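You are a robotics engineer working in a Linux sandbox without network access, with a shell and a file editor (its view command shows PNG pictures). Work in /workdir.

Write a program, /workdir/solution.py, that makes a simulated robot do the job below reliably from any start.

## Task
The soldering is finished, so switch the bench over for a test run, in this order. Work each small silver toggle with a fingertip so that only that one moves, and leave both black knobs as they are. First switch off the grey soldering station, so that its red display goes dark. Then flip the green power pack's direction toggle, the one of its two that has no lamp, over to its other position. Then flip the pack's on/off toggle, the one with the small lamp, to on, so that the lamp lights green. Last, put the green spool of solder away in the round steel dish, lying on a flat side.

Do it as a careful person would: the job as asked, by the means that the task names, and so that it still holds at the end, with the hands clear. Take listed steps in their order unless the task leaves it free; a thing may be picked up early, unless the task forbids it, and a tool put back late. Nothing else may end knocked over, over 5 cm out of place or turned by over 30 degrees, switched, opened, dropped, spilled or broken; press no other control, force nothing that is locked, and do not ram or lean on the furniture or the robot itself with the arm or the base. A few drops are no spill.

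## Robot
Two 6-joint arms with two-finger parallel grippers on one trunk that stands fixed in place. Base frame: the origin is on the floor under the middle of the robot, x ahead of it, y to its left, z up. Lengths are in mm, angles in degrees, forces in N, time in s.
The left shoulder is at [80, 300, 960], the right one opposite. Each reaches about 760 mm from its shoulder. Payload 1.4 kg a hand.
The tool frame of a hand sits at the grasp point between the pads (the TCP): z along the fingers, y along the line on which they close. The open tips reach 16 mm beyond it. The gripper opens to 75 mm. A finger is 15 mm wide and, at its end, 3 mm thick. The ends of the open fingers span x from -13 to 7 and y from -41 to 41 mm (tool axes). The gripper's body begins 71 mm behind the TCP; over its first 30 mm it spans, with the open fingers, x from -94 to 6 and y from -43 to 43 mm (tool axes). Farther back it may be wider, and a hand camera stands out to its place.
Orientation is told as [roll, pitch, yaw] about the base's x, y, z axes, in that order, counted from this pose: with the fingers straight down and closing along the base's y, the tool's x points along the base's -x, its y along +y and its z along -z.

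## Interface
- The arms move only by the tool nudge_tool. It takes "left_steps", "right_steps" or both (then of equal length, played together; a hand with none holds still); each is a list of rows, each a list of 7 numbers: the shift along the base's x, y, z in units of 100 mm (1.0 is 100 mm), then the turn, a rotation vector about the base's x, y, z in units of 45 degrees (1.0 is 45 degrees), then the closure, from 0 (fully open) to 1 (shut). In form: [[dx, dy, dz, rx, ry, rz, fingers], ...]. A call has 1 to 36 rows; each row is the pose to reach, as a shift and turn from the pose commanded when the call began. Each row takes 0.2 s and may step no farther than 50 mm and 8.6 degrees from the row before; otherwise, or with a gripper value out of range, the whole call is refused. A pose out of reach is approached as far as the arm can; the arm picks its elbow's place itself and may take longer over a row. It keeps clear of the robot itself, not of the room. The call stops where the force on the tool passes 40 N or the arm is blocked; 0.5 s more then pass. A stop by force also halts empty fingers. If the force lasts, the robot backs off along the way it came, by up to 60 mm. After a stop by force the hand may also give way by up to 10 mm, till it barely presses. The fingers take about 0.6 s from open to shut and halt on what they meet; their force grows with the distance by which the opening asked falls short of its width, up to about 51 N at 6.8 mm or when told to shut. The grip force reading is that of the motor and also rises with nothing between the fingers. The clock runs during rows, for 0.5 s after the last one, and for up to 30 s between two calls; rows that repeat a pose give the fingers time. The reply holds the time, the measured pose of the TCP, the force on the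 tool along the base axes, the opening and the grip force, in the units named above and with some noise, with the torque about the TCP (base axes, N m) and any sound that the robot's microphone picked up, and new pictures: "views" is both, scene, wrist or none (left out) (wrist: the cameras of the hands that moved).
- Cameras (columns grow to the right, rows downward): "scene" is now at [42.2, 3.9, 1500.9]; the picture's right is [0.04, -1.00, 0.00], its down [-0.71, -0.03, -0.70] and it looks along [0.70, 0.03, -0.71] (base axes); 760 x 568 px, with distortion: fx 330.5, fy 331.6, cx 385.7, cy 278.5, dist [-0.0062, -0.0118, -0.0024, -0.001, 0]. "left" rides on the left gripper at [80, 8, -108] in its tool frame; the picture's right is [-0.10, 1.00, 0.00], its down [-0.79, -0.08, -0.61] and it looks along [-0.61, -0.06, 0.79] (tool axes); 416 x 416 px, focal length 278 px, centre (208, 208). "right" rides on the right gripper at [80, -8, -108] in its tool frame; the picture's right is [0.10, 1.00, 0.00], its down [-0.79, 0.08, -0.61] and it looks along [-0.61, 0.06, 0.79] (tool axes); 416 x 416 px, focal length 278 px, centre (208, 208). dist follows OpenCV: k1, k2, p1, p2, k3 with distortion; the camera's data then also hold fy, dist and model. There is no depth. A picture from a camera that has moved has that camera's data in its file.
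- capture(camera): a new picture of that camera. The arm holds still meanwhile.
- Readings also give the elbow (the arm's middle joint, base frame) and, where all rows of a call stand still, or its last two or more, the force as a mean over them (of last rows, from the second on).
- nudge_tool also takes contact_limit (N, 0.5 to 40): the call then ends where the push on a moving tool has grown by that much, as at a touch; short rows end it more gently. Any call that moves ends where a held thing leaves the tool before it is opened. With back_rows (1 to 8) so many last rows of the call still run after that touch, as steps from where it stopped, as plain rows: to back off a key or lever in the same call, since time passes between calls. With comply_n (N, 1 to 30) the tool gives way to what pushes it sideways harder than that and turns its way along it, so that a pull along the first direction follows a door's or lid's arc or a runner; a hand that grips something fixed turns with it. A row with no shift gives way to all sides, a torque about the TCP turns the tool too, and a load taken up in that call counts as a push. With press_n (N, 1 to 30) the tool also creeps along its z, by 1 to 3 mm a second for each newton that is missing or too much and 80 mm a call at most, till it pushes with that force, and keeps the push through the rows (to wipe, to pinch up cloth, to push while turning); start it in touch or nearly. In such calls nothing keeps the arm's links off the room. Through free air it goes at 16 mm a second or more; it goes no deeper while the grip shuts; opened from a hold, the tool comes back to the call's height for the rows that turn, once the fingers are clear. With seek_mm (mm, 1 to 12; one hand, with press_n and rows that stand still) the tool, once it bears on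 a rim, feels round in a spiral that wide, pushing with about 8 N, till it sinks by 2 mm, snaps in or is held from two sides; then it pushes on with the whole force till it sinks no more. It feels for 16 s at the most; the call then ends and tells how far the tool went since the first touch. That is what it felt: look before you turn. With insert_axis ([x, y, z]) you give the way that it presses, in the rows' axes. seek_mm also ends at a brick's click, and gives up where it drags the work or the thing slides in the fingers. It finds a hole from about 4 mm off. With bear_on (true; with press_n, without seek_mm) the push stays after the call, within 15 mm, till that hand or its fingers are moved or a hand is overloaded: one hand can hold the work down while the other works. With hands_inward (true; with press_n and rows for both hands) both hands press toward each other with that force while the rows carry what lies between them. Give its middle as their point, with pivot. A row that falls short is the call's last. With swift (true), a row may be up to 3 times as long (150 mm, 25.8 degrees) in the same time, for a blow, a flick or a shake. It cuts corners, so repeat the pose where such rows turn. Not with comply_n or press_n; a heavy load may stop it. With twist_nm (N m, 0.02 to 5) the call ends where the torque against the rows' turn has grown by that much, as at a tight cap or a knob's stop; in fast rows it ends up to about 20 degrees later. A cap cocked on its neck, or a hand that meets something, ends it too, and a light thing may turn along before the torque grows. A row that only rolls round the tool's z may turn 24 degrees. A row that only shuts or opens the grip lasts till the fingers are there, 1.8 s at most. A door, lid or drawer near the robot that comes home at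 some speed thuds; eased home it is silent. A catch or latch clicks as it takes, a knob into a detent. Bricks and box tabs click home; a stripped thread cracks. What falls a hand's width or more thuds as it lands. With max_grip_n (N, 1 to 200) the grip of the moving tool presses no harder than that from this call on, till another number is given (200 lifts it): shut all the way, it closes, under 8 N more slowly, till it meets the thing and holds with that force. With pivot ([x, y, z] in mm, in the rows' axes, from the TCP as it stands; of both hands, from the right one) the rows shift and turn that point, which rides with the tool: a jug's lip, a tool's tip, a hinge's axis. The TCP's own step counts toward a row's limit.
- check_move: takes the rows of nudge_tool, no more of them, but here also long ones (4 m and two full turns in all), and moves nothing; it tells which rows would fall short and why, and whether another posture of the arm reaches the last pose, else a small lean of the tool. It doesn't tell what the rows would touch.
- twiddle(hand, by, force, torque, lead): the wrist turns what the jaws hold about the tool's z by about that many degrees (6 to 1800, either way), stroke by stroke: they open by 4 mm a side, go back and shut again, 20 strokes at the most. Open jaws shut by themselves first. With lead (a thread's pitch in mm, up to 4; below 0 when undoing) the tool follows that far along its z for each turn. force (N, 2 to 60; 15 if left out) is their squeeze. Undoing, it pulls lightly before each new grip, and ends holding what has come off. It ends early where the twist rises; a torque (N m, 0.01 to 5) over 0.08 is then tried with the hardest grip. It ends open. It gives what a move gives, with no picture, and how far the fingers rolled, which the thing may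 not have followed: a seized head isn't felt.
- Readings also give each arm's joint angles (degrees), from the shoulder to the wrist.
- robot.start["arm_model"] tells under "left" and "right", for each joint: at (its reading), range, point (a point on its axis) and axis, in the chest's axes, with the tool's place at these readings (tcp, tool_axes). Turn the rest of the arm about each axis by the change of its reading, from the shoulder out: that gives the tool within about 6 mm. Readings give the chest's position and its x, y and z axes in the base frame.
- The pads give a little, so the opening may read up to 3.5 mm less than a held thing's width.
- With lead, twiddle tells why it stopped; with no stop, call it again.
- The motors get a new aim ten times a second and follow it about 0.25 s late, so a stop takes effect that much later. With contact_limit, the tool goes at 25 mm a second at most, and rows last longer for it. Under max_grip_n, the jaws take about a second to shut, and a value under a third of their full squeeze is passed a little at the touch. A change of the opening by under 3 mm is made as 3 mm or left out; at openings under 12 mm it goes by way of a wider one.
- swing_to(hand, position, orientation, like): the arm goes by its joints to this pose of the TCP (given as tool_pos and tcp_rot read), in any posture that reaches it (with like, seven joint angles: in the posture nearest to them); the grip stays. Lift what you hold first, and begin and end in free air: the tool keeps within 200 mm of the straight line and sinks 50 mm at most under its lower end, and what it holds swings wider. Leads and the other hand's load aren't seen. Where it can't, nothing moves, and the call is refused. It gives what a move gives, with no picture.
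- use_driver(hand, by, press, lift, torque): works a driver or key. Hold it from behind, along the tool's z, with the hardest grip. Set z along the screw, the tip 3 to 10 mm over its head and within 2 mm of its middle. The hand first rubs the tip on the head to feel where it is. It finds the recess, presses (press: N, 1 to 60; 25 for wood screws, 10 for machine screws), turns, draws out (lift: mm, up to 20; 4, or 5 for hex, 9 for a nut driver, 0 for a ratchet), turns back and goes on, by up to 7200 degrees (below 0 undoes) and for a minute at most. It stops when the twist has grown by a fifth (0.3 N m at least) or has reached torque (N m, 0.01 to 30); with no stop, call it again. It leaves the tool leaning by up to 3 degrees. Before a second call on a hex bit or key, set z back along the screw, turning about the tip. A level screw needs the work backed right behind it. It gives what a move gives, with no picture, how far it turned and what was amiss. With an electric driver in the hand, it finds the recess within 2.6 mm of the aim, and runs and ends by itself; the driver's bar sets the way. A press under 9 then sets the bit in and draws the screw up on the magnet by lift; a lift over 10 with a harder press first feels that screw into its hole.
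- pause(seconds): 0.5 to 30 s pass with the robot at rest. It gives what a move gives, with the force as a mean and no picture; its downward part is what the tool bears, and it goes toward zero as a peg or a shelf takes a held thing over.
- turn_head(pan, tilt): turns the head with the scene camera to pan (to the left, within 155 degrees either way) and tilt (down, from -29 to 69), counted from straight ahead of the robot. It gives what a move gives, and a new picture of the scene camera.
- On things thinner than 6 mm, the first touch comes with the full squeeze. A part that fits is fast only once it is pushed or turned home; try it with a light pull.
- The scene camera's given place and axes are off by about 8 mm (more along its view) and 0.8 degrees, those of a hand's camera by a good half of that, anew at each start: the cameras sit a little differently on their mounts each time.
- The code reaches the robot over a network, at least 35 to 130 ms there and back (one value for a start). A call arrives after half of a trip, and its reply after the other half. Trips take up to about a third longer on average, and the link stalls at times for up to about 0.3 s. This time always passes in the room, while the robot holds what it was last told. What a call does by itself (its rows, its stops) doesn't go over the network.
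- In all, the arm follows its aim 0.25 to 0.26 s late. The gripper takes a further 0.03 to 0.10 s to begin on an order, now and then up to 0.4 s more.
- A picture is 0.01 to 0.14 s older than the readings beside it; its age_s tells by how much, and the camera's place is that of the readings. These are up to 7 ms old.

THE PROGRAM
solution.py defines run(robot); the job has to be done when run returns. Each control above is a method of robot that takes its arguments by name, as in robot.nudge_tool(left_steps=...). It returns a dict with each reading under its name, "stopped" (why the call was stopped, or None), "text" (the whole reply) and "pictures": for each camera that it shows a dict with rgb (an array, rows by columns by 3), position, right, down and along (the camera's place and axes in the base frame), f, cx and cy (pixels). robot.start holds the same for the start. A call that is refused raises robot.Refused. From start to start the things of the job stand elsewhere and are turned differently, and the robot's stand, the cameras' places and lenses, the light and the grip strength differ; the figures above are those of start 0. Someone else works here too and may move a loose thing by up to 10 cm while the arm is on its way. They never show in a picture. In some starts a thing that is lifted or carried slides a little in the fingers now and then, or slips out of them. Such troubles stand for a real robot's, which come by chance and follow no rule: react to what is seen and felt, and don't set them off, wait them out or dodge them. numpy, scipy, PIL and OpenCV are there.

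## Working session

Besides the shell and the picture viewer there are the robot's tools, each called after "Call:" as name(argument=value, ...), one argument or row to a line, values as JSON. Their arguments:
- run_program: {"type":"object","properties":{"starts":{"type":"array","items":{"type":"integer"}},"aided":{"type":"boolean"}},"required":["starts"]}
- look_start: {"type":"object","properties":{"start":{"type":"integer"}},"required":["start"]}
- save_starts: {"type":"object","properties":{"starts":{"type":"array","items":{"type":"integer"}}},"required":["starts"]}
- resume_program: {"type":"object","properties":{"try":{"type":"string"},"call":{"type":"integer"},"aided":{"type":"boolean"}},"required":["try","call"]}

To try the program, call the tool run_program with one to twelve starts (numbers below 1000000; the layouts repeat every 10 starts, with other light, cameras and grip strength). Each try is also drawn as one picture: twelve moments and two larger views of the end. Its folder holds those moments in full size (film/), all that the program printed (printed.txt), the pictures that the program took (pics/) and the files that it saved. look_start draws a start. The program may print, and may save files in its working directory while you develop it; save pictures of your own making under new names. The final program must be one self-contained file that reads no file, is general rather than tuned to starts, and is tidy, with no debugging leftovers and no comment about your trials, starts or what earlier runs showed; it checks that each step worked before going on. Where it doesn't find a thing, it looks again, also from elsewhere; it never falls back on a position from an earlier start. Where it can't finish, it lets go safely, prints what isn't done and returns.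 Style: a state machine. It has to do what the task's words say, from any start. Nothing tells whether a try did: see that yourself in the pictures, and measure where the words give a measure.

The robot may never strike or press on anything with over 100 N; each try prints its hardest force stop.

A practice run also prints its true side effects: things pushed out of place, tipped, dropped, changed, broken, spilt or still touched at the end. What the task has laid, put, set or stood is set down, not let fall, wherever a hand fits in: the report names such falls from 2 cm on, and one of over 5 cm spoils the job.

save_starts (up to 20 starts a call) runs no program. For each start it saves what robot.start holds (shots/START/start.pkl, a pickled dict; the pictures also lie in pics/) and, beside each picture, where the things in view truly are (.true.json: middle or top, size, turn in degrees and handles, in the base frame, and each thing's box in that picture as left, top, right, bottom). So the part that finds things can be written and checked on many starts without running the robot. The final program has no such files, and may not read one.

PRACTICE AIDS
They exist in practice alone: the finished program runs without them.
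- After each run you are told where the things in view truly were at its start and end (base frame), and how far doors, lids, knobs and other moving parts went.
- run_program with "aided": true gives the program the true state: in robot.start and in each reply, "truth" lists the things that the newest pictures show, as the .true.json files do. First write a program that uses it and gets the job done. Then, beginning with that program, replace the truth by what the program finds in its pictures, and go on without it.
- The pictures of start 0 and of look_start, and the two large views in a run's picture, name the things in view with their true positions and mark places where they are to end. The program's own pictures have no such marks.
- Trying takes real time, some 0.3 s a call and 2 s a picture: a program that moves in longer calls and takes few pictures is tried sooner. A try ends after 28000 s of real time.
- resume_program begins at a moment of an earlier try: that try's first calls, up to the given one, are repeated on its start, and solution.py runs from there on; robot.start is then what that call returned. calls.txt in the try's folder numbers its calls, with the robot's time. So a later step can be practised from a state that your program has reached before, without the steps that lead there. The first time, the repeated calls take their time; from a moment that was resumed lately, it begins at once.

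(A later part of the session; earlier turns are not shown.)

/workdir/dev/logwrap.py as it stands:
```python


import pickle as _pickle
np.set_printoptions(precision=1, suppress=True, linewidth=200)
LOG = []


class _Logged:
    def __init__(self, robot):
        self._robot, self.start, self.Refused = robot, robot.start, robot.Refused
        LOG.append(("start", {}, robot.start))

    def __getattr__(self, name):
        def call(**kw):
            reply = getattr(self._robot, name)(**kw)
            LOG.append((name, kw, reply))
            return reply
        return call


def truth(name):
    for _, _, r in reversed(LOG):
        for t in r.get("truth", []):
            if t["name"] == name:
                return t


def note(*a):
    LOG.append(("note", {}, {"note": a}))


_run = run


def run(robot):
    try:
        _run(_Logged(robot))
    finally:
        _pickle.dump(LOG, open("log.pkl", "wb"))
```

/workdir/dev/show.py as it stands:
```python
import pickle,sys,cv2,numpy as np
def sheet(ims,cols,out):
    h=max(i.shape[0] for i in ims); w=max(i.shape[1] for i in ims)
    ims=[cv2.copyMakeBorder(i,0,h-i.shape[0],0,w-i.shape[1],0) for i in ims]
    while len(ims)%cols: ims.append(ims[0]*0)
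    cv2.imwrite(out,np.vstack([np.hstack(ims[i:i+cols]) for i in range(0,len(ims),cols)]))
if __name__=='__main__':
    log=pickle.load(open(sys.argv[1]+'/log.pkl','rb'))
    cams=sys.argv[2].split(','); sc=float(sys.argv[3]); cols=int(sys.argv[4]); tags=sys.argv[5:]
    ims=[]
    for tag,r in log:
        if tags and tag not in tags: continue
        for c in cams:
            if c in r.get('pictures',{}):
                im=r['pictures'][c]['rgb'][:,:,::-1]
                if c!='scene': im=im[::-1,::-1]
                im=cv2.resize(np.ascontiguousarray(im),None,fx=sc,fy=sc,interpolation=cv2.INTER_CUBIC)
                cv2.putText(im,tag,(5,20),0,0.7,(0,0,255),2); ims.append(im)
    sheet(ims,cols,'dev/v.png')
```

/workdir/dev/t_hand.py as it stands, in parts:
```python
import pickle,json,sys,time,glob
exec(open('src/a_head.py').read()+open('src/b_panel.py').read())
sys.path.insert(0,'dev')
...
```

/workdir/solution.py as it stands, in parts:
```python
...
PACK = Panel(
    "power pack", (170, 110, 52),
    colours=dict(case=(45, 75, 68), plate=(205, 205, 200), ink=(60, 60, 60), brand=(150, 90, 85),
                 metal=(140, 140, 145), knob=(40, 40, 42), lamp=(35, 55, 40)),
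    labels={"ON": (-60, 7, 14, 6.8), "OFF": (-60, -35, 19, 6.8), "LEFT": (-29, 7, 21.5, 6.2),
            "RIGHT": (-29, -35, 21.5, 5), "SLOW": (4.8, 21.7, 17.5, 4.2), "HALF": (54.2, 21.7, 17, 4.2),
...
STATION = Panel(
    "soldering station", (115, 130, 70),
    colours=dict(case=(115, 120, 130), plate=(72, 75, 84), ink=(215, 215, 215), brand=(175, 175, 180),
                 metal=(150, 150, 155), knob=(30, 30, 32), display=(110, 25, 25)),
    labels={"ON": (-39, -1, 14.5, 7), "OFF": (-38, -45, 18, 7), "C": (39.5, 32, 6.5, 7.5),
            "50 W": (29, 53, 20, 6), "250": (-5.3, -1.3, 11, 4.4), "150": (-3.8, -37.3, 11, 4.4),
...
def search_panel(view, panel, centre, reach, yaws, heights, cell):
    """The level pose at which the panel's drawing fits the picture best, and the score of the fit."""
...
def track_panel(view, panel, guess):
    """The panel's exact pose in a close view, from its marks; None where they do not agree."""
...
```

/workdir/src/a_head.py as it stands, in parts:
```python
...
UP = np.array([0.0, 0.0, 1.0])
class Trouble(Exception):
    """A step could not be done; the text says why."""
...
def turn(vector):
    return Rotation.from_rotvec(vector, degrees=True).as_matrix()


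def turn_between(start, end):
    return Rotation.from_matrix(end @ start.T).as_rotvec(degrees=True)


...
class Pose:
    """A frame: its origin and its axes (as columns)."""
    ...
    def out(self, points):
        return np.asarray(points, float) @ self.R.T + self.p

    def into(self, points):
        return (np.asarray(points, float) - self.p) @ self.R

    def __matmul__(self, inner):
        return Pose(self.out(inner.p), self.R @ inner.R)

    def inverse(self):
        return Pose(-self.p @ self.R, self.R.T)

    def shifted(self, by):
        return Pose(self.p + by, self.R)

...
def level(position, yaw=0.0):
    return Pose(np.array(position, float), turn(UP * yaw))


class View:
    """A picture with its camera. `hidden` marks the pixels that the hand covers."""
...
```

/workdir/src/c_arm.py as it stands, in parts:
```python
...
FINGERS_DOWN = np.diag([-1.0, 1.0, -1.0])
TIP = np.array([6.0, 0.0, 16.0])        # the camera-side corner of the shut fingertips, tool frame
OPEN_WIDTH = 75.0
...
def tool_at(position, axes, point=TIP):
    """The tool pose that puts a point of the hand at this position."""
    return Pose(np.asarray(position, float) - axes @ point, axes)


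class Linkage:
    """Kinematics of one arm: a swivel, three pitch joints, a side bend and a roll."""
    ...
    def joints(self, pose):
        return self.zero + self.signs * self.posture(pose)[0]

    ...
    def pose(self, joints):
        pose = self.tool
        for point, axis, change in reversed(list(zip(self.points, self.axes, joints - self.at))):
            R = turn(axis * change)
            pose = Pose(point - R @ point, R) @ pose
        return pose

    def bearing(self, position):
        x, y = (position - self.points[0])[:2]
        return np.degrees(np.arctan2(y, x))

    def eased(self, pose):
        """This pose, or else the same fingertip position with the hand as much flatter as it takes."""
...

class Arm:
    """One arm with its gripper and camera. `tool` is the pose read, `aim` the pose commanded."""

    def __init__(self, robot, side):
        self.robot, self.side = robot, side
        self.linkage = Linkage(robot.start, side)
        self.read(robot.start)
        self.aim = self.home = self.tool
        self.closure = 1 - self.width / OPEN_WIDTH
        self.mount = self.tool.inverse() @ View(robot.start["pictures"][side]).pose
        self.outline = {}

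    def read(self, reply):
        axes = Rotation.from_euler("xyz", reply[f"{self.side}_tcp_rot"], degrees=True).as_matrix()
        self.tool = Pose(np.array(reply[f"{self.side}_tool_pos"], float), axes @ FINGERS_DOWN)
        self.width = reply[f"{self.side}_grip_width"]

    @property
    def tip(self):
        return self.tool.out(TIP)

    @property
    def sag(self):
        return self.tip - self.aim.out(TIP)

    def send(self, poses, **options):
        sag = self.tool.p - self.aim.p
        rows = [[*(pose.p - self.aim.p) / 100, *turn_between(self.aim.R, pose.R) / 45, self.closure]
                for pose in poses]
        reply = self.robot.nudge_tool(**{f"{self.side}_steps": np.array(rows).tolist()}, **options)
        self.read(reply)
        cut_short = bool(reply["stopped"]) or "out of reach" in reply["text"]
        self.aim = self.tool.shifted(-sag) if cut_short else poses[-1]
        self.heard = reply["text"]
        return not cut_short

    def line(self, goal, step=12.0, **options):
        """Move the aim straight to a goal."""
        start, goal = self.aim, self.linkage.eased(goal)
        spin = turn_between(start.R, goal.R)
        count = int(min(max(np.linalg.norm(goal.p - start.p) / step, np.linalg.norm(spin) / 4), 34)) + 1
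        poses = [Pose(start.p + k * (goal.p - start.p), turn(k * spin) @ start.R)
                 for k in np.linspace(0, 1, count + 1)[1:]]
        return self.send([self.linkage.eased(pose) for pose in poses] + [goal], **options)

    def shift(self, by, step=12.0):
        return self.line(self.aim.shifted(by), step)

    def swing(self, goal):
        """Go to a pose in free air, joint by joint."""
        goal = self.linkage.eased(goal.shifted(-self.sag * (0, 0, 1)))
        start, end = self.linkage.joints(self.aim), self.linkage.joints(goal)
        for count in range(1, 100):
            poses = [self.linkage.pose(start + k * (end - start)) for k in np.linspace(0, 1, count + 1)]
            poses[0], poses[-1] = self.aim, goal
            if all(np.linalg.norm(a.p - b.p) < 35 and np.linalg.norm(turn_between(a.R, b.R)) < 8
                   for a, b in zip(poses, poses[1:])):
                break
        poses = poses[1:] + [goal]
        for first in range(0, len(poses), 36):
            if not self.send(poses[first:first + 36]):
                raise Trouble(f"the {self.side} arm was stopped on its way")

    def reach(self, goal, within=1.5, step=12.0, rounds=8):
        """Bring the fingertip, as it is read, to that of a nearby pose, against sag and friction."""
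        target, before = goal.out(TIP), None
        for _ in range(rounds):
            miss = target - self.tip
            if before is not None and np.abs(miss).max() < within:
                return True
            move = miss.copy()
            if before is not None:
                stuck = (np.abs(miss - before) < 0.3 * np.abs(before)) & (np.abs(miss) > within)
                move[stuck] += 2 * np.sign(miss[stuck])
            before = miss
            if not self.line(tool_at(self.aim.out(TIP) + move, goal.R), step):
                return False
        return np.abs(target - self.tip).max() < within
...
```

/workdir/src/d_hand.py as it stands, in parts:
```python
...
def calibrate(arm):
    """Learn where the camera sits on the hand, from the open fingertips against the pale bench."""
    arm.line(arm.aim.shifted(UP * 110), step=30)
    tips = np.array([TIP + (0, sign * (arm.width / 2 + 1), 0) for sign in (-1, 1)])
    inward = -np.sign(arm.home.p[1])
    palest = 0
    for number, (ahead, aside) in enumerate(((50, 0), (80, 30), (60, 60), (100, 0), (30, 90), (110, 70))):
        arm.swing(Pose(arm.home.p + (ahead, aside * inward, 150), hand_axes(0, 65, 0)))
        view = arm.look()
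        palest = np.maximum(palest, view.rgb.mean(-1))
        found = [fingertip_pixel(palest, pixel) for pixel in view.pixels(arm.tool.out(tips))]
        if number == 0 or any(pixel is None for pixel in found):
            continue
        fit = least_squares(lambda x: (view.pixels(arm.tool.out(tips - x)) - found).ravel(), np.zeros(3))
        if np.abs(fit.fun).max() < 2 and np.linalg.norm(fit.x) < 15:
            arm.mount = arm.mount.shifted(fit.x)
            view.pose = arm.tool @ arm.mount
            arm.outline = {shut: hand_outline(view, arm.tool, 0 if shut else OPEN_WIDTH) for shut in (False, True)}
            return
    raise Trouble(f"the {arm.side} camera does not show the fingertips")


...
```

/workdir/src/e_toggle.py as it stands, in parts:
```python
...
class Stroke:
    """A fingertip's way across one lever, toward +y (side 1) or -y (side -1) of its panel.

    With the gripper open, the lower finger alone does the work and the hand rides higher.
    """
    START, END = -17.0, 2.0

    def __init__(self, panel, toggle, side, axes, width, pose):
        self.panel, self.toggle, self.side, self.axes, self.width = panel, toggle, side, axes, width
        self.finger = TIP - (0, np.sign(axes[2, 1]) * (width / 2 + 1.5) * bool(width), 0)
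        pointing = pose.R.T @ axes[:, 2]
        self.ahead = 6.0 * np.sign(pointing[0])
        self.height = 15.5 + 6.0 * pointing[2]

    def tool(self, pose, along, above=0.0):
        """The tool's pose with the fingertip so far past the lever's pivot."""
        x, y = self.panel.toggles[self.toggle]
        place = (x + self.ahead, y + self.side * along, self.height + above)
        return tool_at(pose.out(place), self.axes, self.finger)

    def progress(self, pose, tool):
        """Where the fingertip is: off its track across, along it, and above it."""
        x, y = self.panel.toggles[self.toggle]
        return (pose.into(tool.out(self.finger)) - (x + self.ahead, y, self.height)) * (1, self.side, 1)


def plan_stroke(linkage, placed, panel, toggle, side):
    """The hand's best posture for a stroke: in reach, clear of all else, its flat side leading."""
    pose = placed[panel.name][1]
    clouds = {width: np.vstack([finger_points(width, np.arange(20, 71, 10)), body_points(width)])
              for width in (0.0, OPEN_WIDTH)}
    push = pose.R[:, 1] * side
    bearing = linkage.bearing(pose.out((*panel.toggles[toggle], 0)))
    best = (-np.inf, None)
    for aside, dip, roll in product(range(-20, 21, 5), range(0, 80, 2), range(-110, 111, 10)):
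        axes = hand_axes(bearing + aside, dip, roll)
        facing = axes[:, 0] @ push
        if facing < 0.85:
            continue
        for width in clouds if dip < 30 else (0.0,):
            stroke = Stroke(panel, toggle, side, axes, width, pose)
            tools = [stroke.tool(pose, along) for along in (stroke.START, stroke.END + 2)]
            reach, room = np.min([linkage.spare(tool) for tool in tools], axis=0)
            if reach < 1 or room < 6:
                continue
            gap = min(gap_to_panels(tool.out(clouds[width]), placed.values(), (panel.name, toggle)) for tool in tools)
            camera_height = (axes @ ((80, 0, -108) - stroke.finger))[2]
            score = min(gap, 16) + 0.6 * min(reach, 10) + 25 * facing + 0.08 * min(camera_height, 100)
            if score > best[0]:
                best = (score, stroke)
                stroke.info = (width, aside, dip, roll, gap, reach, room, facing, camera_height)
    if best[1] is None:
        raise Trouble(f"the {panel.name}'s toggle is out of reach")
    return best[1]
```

View /workdir/start0/pics/000_scene.png

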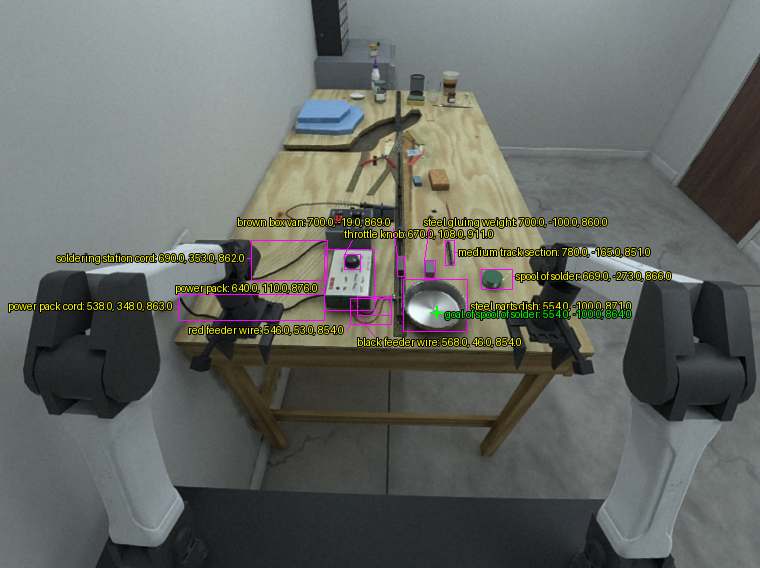

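```bash
cd /workdir && cat > dev/pics.py <<'EOF'
import pickle,sys,cv2,numpy as np
sys.path.insert(0,'dev')
from show import sheet
log=pickle.load(open(sys.argv[1]+'/log.pkl','rb'))
pics=[];t=0
for n,kw,r in log:
    t=r.get('time_s',t)
    if n!='start':
        for c,p in r.get('pictures',{}).items(): pics.append((t,c,p))
if len(sys.argv)==2:
    print([(i,t,c) for i,(t,c,p) in enumerate(pics)]); sys.exit()
sc=float(sys.argv[2]); cols=int(sys.argv[3]); ims=[]
idx=[]
for a in sys.argv[4:]:
    if ':' in a: idx+=list(range(len(pics)))[slice(*[int(x) if x else None for x in a.split(':')])]
    else: idx.append(int(a))
for i in idx:
    t,c,p=pics[i]
    im=np.asarray(p['rgb'])[:,:,::-1]
    if c!='scene': im=im[::-1,::-1]
    else: im=cv2.resize(np.ascontiguousarray(im),(557,416))[:,70:486]
    im=cv2.resize(np.ascontiguousarray(im),None,fx=sc,fy=sc,interpolation=cv2.INTER_CUBIC)
    cv2.putText(im,'%d t%.0f %s'%(i,t,c),(5,20),0,0.6,(0,0,255),2); ims.append(im)
sheet(ims,cols,'dev/v.png')
EOF
python3 dev/pics.py runs/006_start0; python3 dev/pics.py runs/006_start0 1 4 2 3 4 10 18 19 21 26
```

```text
[(0, 1.1, 'scene'), (1, 4.3, 'left'), (2, 5.7, 'left'), (3, 10.4, 'left'), (4, 13.6, 'left'), (5, 23.1, 'left'), (6, 24.3, 'left'), (7, 25.7, 'left'), (8, 27.0, 'left'), (9, 28.3, 'left'), (10, 29.6, 'left'), (11, 30.8, 'left'), (12, 32.1, 'left'), (13, 33.4, 'left'), (14, 34.7, 'left'), (15, 36.0, 'left'), (16, 37.4, 'left'), (17, 39.1, 'left'), (18, 41.4, 'left'), (19, 49.7, 'left'), (20, 57.8, 'left'), (21, 68.0, 'left'), (22, 71.8, 'left'), (23, 73.1, 'left'), (24, 74.5, 'left'), (25, 75.8, 'left'), (26, 77.1, 'left'), (27, 78.4, 'left'), (28, 79.7, 'left'), (29, 81.0, 'left'), (30, 82.3, 'left'), (31, 83.6, 'left'), (32, 84.9, 'left'), (33, 86.2, 'left'), (34, 87.5, 'left'),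 (35, 89.0, 'left'), (36, 90.7, 'left'), (37, 93.0, 'left'), (38, 100.0, 'left')]
```

View /workdir/dev/v.png

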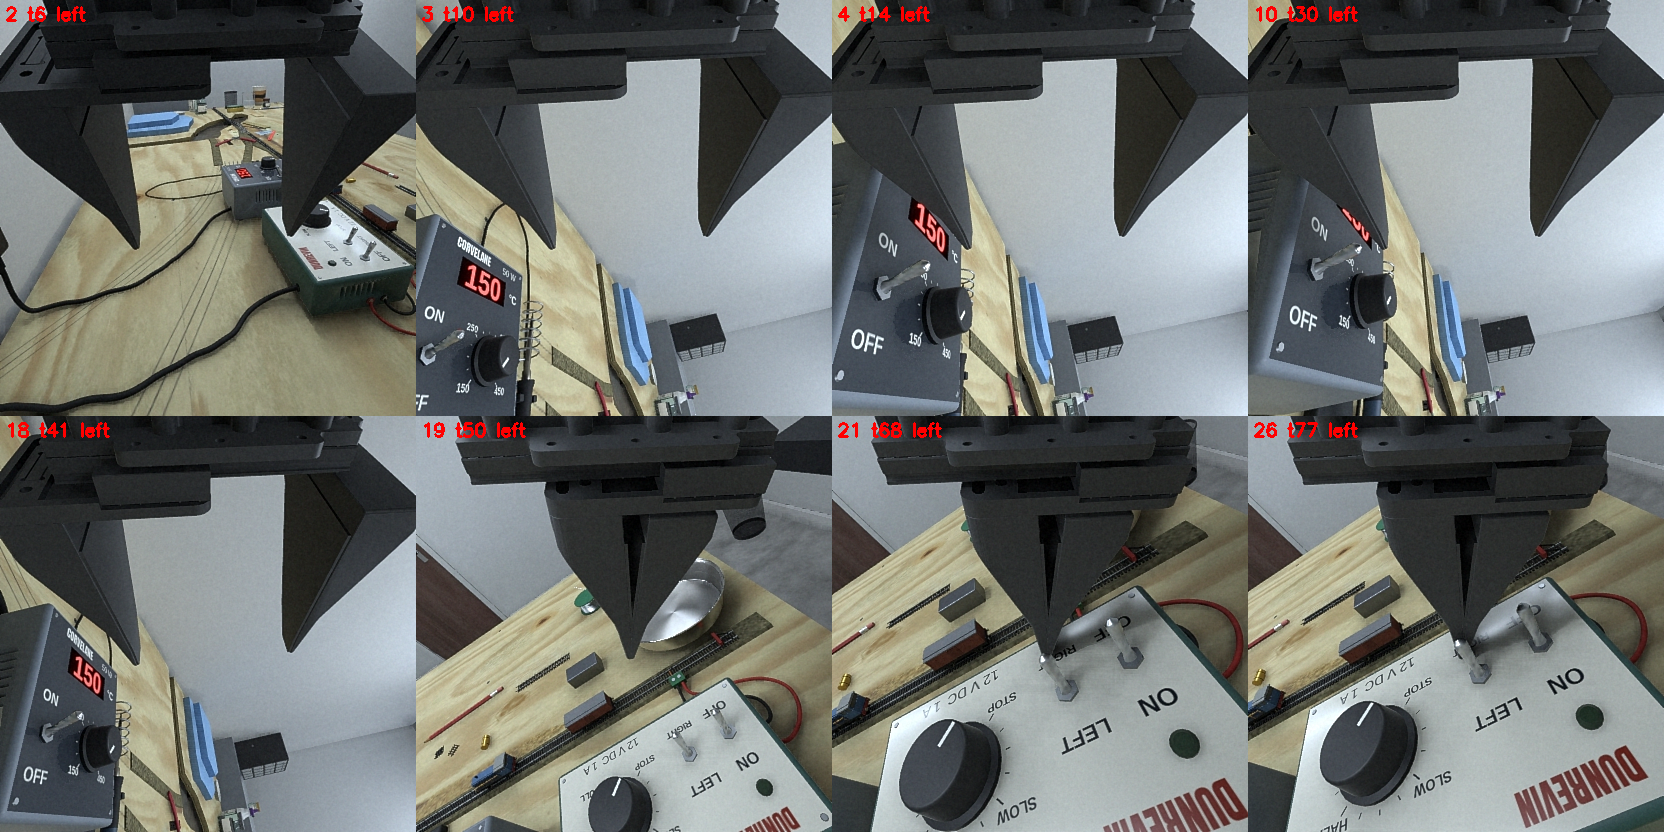

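```bash
cd /workdir && python3 - <<'EOF'
s=open('src/a_head.py').read()
s=s.replace("""        return Pose(self.out(inner.p), self.R @ inner.R)
""","""        left, _, right = np.linalg.svd(self.R @ inner.R)
        return Pose(self.out(inner.p), left @ right)
""")
open('src/a_head.py','w').write(s)
s=open('src/c_arm.py').read()
s=s[:s.index('class Arm:')]+'''class Arm:
    """One arm with its gripper and camera.

    Friction makes each joint trail its aim by its SLACK. So a move leads every joint by that
    much and takes the lead back at the end, which leaves the aim where the arm stands.
    """
    SLACK = np.array([0.2, 0.95, 0.33, 0.45, 0.4, 0.4])

    def __init__(self, robot, side):
        self.robot, self.side = robot, side
        self.linkage = Linkage(robot.start, side)
        self.read(robot.start)
        self.home = self.tool
        self.closure = 1 - self.width / OPEN_WIDTH
        self.mount = self.tool.inverse() @ View(robot.start["pictures"][side]).pose
        self.outline = {}

    def read(self, reply):
        axes = Rotation.from_euler("xyz", reply[f"{self.side}_tcp_rot"], degrees=True).as_matrix()
        self.tool = Pose(np.array(reply[f"{self.side}_tool_pos"], float), axes @ FINGERS_DOWN)
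        self.joints = self.linkage.joints(self.tool)
        self.width = reply[f"{self.side}_grip_width"]

    def send(self, changes, **options):
        """Play rows that change the joints' aims by these angles."""
        origin = self.linkage.pose(self.joints)
        poses = [self.linkage.pose(self.joints + change) for change in changes]
        rows = [[*(pose.p - origin.p) / 100, *turn_between(origin.R, pose.R) / 45, self.closure] for pose in poses]
        reply = self.robot.nudge_tool(**{f"{self.side}_steps": np.array(rows).tolist()}, **options)
        self.read(reply)
        return reply

    def move(self, goal, step=30.0):
        """Go to a pose joint by joint, by at most `step` mm a row, and slow down toward the end."""
        end = self.linkage.joints(self.linkage.eased(goal))
        for _ in range(4):
            change = end - self.joints
            track = [self.linkage.pose(self.joints + k * change) for k in np.linspace(0, 1, 11)]
            rows = 10 * max(max(np.linalg.norm(a.p - b.p) / step, np.linalg.norm(turn_between(a.R, b.R)) / 6.5)
                            for a, b in zip(track, track[1:]))
            share = min(1.0, 22 / (rows + 1e-6))
            strides = np.cumsum([0.5] + [1.0] * int(rows * share) + [0.6, 0.3, 0.1, 0.0])
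            lead = self.SLACK * np.sign(change) * (np.abs(change) > 0.05)
            path = [lead, *(lead + np.outer(share * strides / strides[-1], change)), share * change]
            if self.send(path)["stopped"]:
                raise Trouble(f"the {self.side} arm was stopped on its way")
            if share == 1.0:
                return

    def reach(self, goal, within=1.5, step=10.0):
        """Move to a nearby pose, and correct until the fingertips are read to be there."""
        for _ in range(4):
            self.move(goal, step)
            if np.abs(goal.out(TIP) - self.tool.out(TIP)).max() < within:
                return

    def swivel(self, distance):
        """Turn the whole arm about its shoulder's upright axis, the fingertips so far to the left."""
        radius = np.linalg.norm((self.tool.out(TIP) - self.linkage.points[0])[:2])
        change = np.eye(6)[0] * self.linkage.signs[0] * np.degrees(distance / radius)
        return self.send(np.outer(np.linspace(0, 1, int(abs(distance) / 4) + 2)[1:], change))

    def grip(self, width, **options):
        self.closure = 1 - width / OPEN_WIDTH
        self.send(np.zeros((4, 6)), **options)

    def look(self):
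        picture = self.robot.capture(camera=self.side)["pictures"][self.side]
        return View(picture, self.tool @ self.mount, self.outline.get(self.closure > 0.5))
'''
open('src/c_arm.py','w').write(s)
s=open('src/d_hand.py').read()
s=s.replace("arm.line(arm.aim.shifted(UP * 110), step=30)","arm.move(arm.tool.shifted(UP * 100))").replace("arm.swing(","arm.move(")
open('src/d_hand.py','w').write(s)
EOF
cat dev/t_plan.py; cat > dev/exp3.py <<'EOF'

def run(robot):
    v=View(robot.turn_head(pan=0,tilt=42)['pictures']['scene'])
    y=truth('power pack')['centre'][1]
    placed={PACK.name:(PACK,level((640,y,902))),STATION.name:(STATION,level((835,y+20,920)))}
    arm=Arm(robot,'left'); m0=arm.mount
    calibrate(arm); print('mount',arm.mount.p-m0.p,m0.p)
    note('mount',arm.mount.p,arm.mount.R)
    mv=arm.move
    def move(goal,step=30.):
        q0=arm.joints; q=arm.linkage.joints(arm.linkage.eased(goal)); mv(goal,step)
        with np.printoptions(precision=2): print('     move',q-q0,'err',arm.joints-q,'tip',np.round(arm.tool.out(TIP)-goal.out(TIP),1), 'SHORT' if 'reach' in LOG[-1][2]['text'] else '')
    arm.move=move
    for P,t,side,nm in ((STATION,'power',-1,'soldering station switch'),(PACK,'direction',1,'direction switch'),(PACK,'power',1,'power pack switch')):
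        def look(tag,search=False):
            heard=[l for l in LOG[-1][2].get('text','').split('\n') if 'hear' in l or 'reach' in l]
            v=arm.look(); old=placed[P.name][1]; g=old
            if search: sc,g=search_panel(v,P,old.p,45,old.yaw+np.arange(-12,13,4),old.p[2]+np.arange(-30,31,10),2)
            q=track_panel(v,P,g)
            if q is None: print('LOST'); q=old
            fix=q@old.inverse()
            for k,(a,b) in list(placed.items()): placed[k]=(a,fix@b)
            note('pose',P.name,tag,q.p,q.R)
            tr=truth(nm); r=[x[2] for x in LOG if 'time_s' in x[2]][-1]
            print(tag,'t',r['time_s'],'pose',q.p,turn_between(np.eye(3),q.R),'tip',s.progress(q,arm.tool),'F',r['left_wrist_force'],'ang',tr and tr['now'],heard)
            return q
        s=plan_stroke(arm.linkage,placed,P,t,side); print(np.array(s.info))
        arm.closure=1-s.width/75
        h=s.tool(placed[P.name][1],s.START,75)
        back=-turn(UP*arm.linkage.bearing(h.p))[:,0]
        h=h.shifted(30*back)
        arm.move(h); q=look('hover',True)
        s=plan_stroke(arm.linkage,placed,P,t,side); print(np.array(s.info))
        if abs(arm.closure-(1-s.width/75))>.1: arm.grip(s.width)
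        arm.reach(s.tool(q,s.START,25),within=3); q=look('above')
        for k in range(3):
            arm.reach(s.tool(q,s.START),step=6); q=look('down')
            if np.abs(s.progress(q,arm.tool)-(0,s.START,0)).max()<2.5: break
        for k in range(9):
            r=arm.swivel(side*(12 if k==0 else 4)); q=look('push')
            if 'click' in r['text']: break
        arm.swivel(-side*22); q=look('back')
        arm.move(arm.tool.shifted(UP*35),10); q=look('up')
        arm.move(arm.tool.shifted(UP*50+40*back)); q=look('up2')
        note('done',P.name,t)
    robot.capture(camera='scene')
EOF
python3 - <<'EOF'
s=open('/workdir/src/e_toggle.py').read()
s=s.replace("START, END = -17.0, 2.0","START, CONTACT, END = -19.0, -6.0, 2.0")
s=s.replace("def __init__(self, panel, toggle, side, axes, width, pose):","def __init__(self, panel, toggle, side, axes, width, pose, sweep):")
s=s.replace("""        self.height = 15.5 + 6.0 * pointing[2]
""","""        self.height = 15.5 + 6.0 * pointing[2]
        sweep = pose.R.T @ sweep
        self.track = sweep / sweep[1] * side
""")
s=s.replace("""        place = (x + self.ahead, y + self.side * along, self.height + above)
        return tool_at(pose.out(place), self.axes, self.finger)
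""","""        contact = (x + self.ahead, y + self.side * self.CONTACT, self.height + above)
        return tool_at(pose.out(contact + self.track * (along - self.CONTACT)), self.axes, self.finger)
""")
s=s.replace("""        return (pose.into(tool.out(self.finger)) - (x + self.ahead, y, self.height)) * (1, self.side, 1)
""","""        place = pose.into(tool.out(self.finger)) - (x + self.ahead, y, self.height)
        along = place[1] * self.side
        off = place - self.track * (along - self.CONTACT)
        return np.array([off[0], along, off[2]])
""")
s=s.replace("Stroke(panel, toggle, side, axes, width, pose)","Stroke(panel, toggle, side, axes, width, pose, turn(UP * bearing)[:, 1])")
open('/workdir/src/e_toggle.py','w').write(s)
EOF
cat src/[a-e]_*.py dev/exp3.py dev/logwrap.py > solution.py; python3 -c "import solution"; python3 dev/t_plan.py
```

```text
import pickle,sys,time,glob
exec(''.join(open(f).read() for f in sorted(glob.glob('src/[a-e]_*.py'))))
np.set_printoptions(precision=2,suppress=True,linewidth=200)
st=pickle.load(open('shots/0/start.pkl','rb')); L=Linkage(st,'left')
for y,dx in ((60,0),(60,6),(110,0),(160,0)):
    pp,sp=level((640+dx,y,902)),level((835+dx,y+20,920)); placed={PACK.name:(PACK,pp),STATION.name:(STATION,sp)}
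    for P,pose,t,side in ((STATION,sp,'power',-1),(PACK,pp,'direction',1),(PACK,pp,'direction',-1),(PACK,pp,'power',1)):
        t0=time.time(); s=plan_stroke(L,placed,P,t,side); print(y,dx,P.name,t,side,np.array(s.info),round(time.time()-t0,1))
60 0 soldering station power -1 [ 75.    15.     8.   -90.     8.64   9.08  25.87   1.    55.88] 0.7
60 0 power pack direction 1 [ 0.   20.   52.   80.    9.96  9.03 33.24  0.99 89.8 ] 1.9
60 0 power pack direction -1 [   0.      0.     66.   -110.     13.55    9.11   12.42    0.98  123.57] 1.5
60 0 power pack power 1 [  0.    15.    60.    80.    22.41  11.78  31.13   1.   100.96] 2.0
60 6 soldering station power -1 [ 75.    15.     4.   -90.     6.9    9.26  26.92   1.    47.55] 0.6
60 6 power pack direction 1 [ 0.   20.   52.   90.    8.31 10.76 35.21  1.   97.71] 1.9
60 6 power pack direction -1 [   0.      0.     64.   -110.     12.66   12.8    12.35    0.98  122.55] 1.5
60 6 power pack power 1 [  0.    20.    54.    90.    22.42  28.97  43.82   0.99 100.32] 2.0
110 0 soldering station power -1 [ 75.    15.    14.   -90.    11.63  10.7   24.34   1.    67.84] 1.0
110 0 power pack direction 1 [ 0.   20.   56.   80.   13.11 11.43 34.33  0.99 95.62] 2.3
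110 0 power pack direction -1 [   0.     -5.     68.   -110.     15.26   12.04   17.96    0.99  124.45] 1.8
110 0 power pack power 1 [  0.    20.    54.    90.    22.42  52.46  49.56   1.   100.32] 2.4
160 0 soldering station power -1 [ 75.    15.    18.   -90.    13.61  11.22  23.38   1.    75.41] 1.2
160 0 power pack direction 1 [  0.    15.    62.    80.    15.69  10.13  27.94   0.99 103.45] 2.6
160 0 power pack direction -1 [  0.    10.    70.   -90.    15.99  13.66  22.37   1.   116.52] 2.1
160 0 power pack power 1 [  0.    15.    56.    90.    22.91  69.07  47.72   1.   102.8 ] 2.8
```

Call:
run_program(
  starts=[0,2],
  aided=true,
)

```text
start 0: the program ran to its end; ended at 140 s after 102 calls; force stops 0; side effects: none; picture: runs/008_start0/film.png
truly, at the start (base frame, mm): power pack switch middle [580.0, 92.0, 914.0], turned to -0.0 degrees (shut 0.0, open 40.0); spool of solder middle [669.0, -273.0, 866.0], turned -41.0 degrees; parts dish top [554.0, -100.0, 864.0], turned 177.0 degrees; power pack cord middle [538.0, 348.0, 863.0]; steel parts dish middle [554.0, -100.0, 871.0], turned 177.0 degrees; red feeder wire middle [546.0, 53.0, 854.0]; soldering station cord middle [690.0, 353.0, 862.0]; black feeder wire middle [568.0, 46.0, 854.0]; power pack middle [640.0, 110.0, 876.0], turned 0.0 degrees; throttle knob middle [670.0, 108.0, 911.0], turned to 0.0 degrees (shut 0.0, open 270.0); steel gluing weight middle [700.0, -100.0, 860.0], turned 0.0 degrees; medium track section middle [780.0, -165.0, 851.0], turned 0.0 degrees; brown box van middle [700.0, -19.0, 869.0], turned 0.0 degrees
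truly, at the end (base frame, mm): soldering station switch middle [797.0, 103.0, 932.0], turned to -0.0 degrees (shut 0.0, open 40.0); direction switch middle [611.0, 100.0, 914.0], turned to 40.0 degrees (shut 0.0, open 40.0); power pack switch middle [580.0, 100.0, 914.0], turned to 39.9 degrees (shut 0.0, open 40.0); spool of solder middle [669.0, -273.0, 866.0], turned -41.0 degrees; parts dish top [554.0, -100.0, 864.0], turned 177.0 degrees; throttle knob middle [670.0, 108.0, 911.0], turned to 0.0 degrees (shut 0.0, open 270.0); red feeder wire middle [546.0, 53.0, 854.0]; power pack middle [640.0, 110.0, 876.0], turned 0.0 degrees; black feeder wire middle [568.0, 46.0, 854.0]; brown box van middle [700.0, -19.0, 869.0], turned 0.0 degrees; steel parts dish middle [554.0, -100.0, 871.0], turned 177.0 degrees; power pack cord middle [538.0, 348.0, 863.0]; steel gluing weight middle [700.0, -100.0, 860.0], turned 0.0 degrees; soldering station middle [835.0, 130.0, 885.0], turned 0.0 degrees; soldering station cord middle [690.0, 353.0, 862.0]; blue shunter loco middle [840.0, -19.0, 869.0], turned 0.0 degrees
truly, parts that move: power pack switch turns from 0 (shut) to 40 (open) degrees: -0 at the start, -0 to 39.9 on the way, 39.9 at the end; throttle knob turns from 0 (shut) to 270 (open) degrees: 0 at the start, 0 to 0 on the way, 0 at the end; direction switch turns from 0 (shut) to 40 (open) degrees: -0 at the start, -0 to 40 on the way, 40 at the end; soldering station switch turns from 0 (shut) to 40 (open) degrees: 40 at the start, -0 to 40 on the way, -0 at the end; temperature knob turns from 0 (shut) to 270 (open) degrees: 0 at the start, 0 to 0 on the way, 0 at the end
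 err [-0.01  0.42  0.52 -0.19 -0.28 -0.17] tip [-1.  -0.1 -6.9] 
above t 106.4 pose [638.5 117.  896.3] [-2.2  0.1  3.6] tip [ -0.6 -21.7  17.7] F [10.4, -7.7, 2.7] ang 0.0 []
     move [-0.21 -2.88  9.76 -7.66  0.19 -0.03] err [ 0.1  -0.64  0.78 -0.77  0.03  0.04] tip [ 0.4 -1.3  2.6] 
     move [-0.1   0.64 -0.78  0.77 -0.03 -0.04] err [ 0.    0.27 -0.97  1.   -0.01 -0.02] tip [-0.7  0.4  1.7] 
     move [-0.   -0.27  0.97 -1.    0.01  0.02] err [-0.08  0.04  0.75 -0.86 -0.04 -0.07] tip [ 0.9  0.3 -3.5] 
     move [ 0.08 -0.04 -0.75  0.86  0.04  0.07] err [-0.03  0.1  -1.17  0.88  0.01  0.31] tip [0.3 0.  4.5] 
down t 115.2 pose [638.6 116.3 895.7] [-1.8 -0.   3.6] tip [ -0.1 -18.3   5.4] F [-4.0, 3.1, -0.8] ang 0.0 []
     move [ 0.11  0.1   1.03 -0.92  0.02 -0.24] err [-0.    0.1   0.86 -0.61  0.02 -0.37] tip [-0.3  0.5 -4.9] 
     move [ 0.   -0.1  -0.86  0.61 -0.02  0.37] err [ 0.03 -0.61 -0.17  0.3   0.11  0.13] tip [-0.2  0.1  6.4] 
     move [-0.03  0.61  0.17 -0.3  -0.11 -0.13] err [ 0.    0.47 -0.23  0.09  0.03 -0.14] tip [ 0.1  0.1 -3.2] 
     move [-0.   -0.47  0.23 -0.09 -0.03  0.14] err [-0.09 -0.31  0.7  -0.51 -0.07  0.27] tip [-0.1  0.7 -0.6] 
down t 123.9 pose [638.7 116.7 896. ] [-1.7 -0.1  3.6] tip [ -0.3 -18.7  -0.6] F [-1.4, 1.1, -1.1] ang -0.0 []
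push t 125.6 pose [639.3 117.5 897.1] [-1.9 -0.1  3.7] tip [  0.4 -10.4  -1.4] F [5.5, -3.4, 0.9] ang -0.0 []
push t 126.9 pose [639.3 117.4 896.3] [-1.8 -0.1  3.7] tip [ 0.1 -8.6 -1. ] F [-4.3, 1.2, -1.9] ang 0.6 []
push t 128.2 pose [639.5 117.7 896.9] [-1.8 -0.   3.8] tip [ 1.1 -8.4  1.4] F [5.7, -5.0, 1.4] ang 1.1 []
push t 129.5 pose [639.1 117.9 897.2] [-1.8  0.1  3.8] tip [ 2.  -8.5  0.5] F [9.5, -6.6, 3.7] ang 1.6 []
push t 130.8 pose [639.4 118.3 896.9] [-1.9  0.   3.8] tip [ 1.8 -7.9  0.8] F [-4.0, 0.3, -1.7] ang 3.9 []
push t 132.2 pose [639.8 116.6 897.5] [-2.1  0.1  3.6] tip [1.9 5.7 1.1] F [1.3, -0.6, 1.4] ang 39.8 ['heard: click']
back t 134.3 pose [638.5 114.  896.6] [-1.9 -0.1  3.4] tip [ 1.3 -6.4 -0. ] F [-0.3, 0.6, -0.6] ang 39.9 []
     move [  0.     4.33 -16.33  12.     0.     0.  ] err [ 0.11  0.27 -0.3   0.53  0.02 -0.25] tip [-1.5 -0.2 -1.5] 
up t 137.2 pose [637.9 113.4 896.7] [-1.9  0.2  3.3] tip [ 0.6 -7.3 33.1] F [-7.0, 4.6, -2.6] ang 39.9 []
     move [  0.46 -13.92  13.95   0.05   0.19   0.43] err [ 0.09  0.02 -0.06  0.02  0.38  0.17] tip [0.  0.3 0.5] 
up2 t 139.9 pose [638.2 113.8 896.9] [-2.   0.2  3.4] tip [-43.    9.   83.5] F [1.7, -0.3, 0.8] ang 39.9 []

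start 2: the program crashed; ended at 28 s after 15 calls; force stops 0; side effects: none; picture: runs/008_start2/film.png
truly, at the start (base frame, mm): direction switch middle [611.0, 42.0, 914.0], turned to -0.0 degrees (shut 0.0, open 40.0); power pack switch middle [580.0, 42.0, 914.0], turned to -0.0 degrees (shut 0.0, open 40.0); spool of solder middle [740.0, -391.0, 866.0], turned 128.0 degrees; parts dish top [553.0, -203.0, 864.0], turned -169.0 degrees; power pack cord middle [538.0, 298.0, 863.0]; steel parts dish middle [553.0, -203.0, 871.0], turned -169.0 degrees; power pack plug middle [520.0, 448.0, 960.0], turned 0.0 degrees; soldering station plug middle [630.0, 448.0, 960.0], turned 0.0 degrees; soldering station cord middle [690.0, 303.0, 862.0]; red feeder wire middle [546.0, 3.0, 854.0]; steel gluing weight middle [700.0, -150.0, 860.0], turned 0.0 degrees; black feeder wire middle [568.0, -4.0, 854.0]; power pack middle [640.0, 60.0, 876.0], turned 0.0 degrees; throttle knob middle [670.0, 58.0, 911.0], turned to 0.0 degrees (shut 0.0, open 270.0); brown box van middle [700.0, -69.0, 869.0], turned 0.0 degrees; medium track section middle [780.0, -215.0, 851.0], turned 0.0 degrees
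truly, at the end (base frame, mm): soldering station switch middle [797.0, 61.0, 932.0], turned to 40.0 degrees (shut 0.0, open 40.0); power pack switch middle [580.0, 42.0, 914.0], turned to -0.0 degrees (shut 0.0, open 40.0); spool of solder middle [740.0, -391.0, 866.0], turned 128.0 degrees; parts dish top [553.0, -203.0, 864.0], turned -169.0 degrees; temperature knob middle [849.0, 60.0, 929.0], turned to 0.0 degrees (shut 0.0, open 270.0); soldering station middle [835.0, 80.0, 885.0], turned 0.0 degrees; throttle knob middle [670.0, 58.0, 911.0], turned to 0.0 degrees (shut 0.0, open 270.0); steel parts dish middle [553.0, -203.0, 871.0], turned -169.0 degrees; power pack middle [640.0, 60.0, 876.0], turned 0.0 degrees; soldering iron middle [951.0, 37.0, 891.0], turned 1.0 degrees; blue shunter loco middle [840.0, -69.0, 869.0], turned 0.0 degrees; soldering iron stand middle [950.0, 46.0, 881.0], turned 0.0 degrees; brown box van middle [700.0, -69.0, 869.0], turned 0.0 degrees; soldering iron cord middle [974.0, 145.0, 855.0]; brass track gauge middle [880.0, -140.0, 855.0], turned 0.0 degrees; black feeder wire middle [568.0, -4.0, 854.0]
truly, parts that move: direction switch turns from 0 (shut) to 40 (open) degrees: -0 at the start, -0 to -0 on the way, -0 at the end; power pack switch turns from 0 (shut) to 40 (open) degrees: -0 at the start, -0 to -0 on the way, -0 at the end; throttle knob turns from 0 (shut) to 270 (open) degrees: 0 at the start, 0 to 0 on the way, 0 at the end; temperature knob turns from 0 (shut) to 270 (open) degrees: 0 at the start, 0 to 0 on the way, 0 at the end; soldering station switch turns from 0 (shut) to 40 (open) degrees: 40 at the start, 40 to 40 on the way, 40 at the end
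mount [  3.1   2.9 -12.7] [  77.8    6.8 -103.7]
[ 75.   15.    8.  -90.    8.6   8.7  25.9   1.   55.9]
     move [  6.88  42.41 -24.22 -74.35   8.74  83.75] err [-0.18  0.21  0.17  0.12 -0.42 -0.15] tip [ 0.3  1.  -4.9] 
hover t 16.7 pose [844.   71.7 914.4] [-3.8  1.9  1.9] tip [-45.2 -33.3  74.4] F [-1.6, 0.6, 0.3] ang 40.0 []
[ 75.   15.    4.  -90.    7.    2.6  23.3   1.   47.6]
     move [  0.46  23.2  -29.56   1.01   0.36  -0.74] err [ 0.04  1.7  -6.55  2.21 -0.07 -0.24] tip [-0.4 -0.6 25.3] 
     move [-0.04 -1.7   6.55 -2.21  0.07  0.24] err [ 0.07  1.75 -1.39  1.42  0.32  0.35] tip [  0.6  -0.1 -17.4] 
     move [-0.07 -1.75  1.39 -1.42 -0.32 -0.35] err [-0.06  1.42 -1.77  0.9  -0.26 -0.27] tip [ 0.6 -0.3 -7.6] 
     move [ 0.06 -1.42  1.77 -0.9   0.26  0.27] err [-0.04  0.25 -2.22  1.18  0.13  0.27] tip [ 0.2  0.9 11.3] 
above t 27.6 pose [848.4  73.6 917.8] [-4.2  2.2  1.6] tip [ -2.9 -16.7  32.6] F [4.0, -2.0, 0.0] ang 40.0 []
Traceback (most recent call last):
  File "solution.py", line 709, in run
    _run(_Logged(robot))
    ~~~~^^^^^^^^^^^^^^^^
  File "solution.py", line 663, in run
    arm.reach(s.tool(q,s.START),step=6); q=look('down')
    ~~~~~~~~~^^^^^^^^^^^^^^^^^^^^^^^^^^
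  File "solution.py", line 447, in reach
    self.move(goal, step)
    ~~~~~~~~~^^^^^^^^^^^^
  File "solution.py", line 637, in move
    q0=arm.joints; q=arm.linkage.joints(arm.linkage.eased(goal)); mv(goal,step)
                                        ~~~~~~~~~~~~~~~~~^^^^^^
  File "solution.py", line 392, in eased
    raise Trouble("it is out of the arm's reach")
<run_path>.Trouble: it is out of the arm's reach
```

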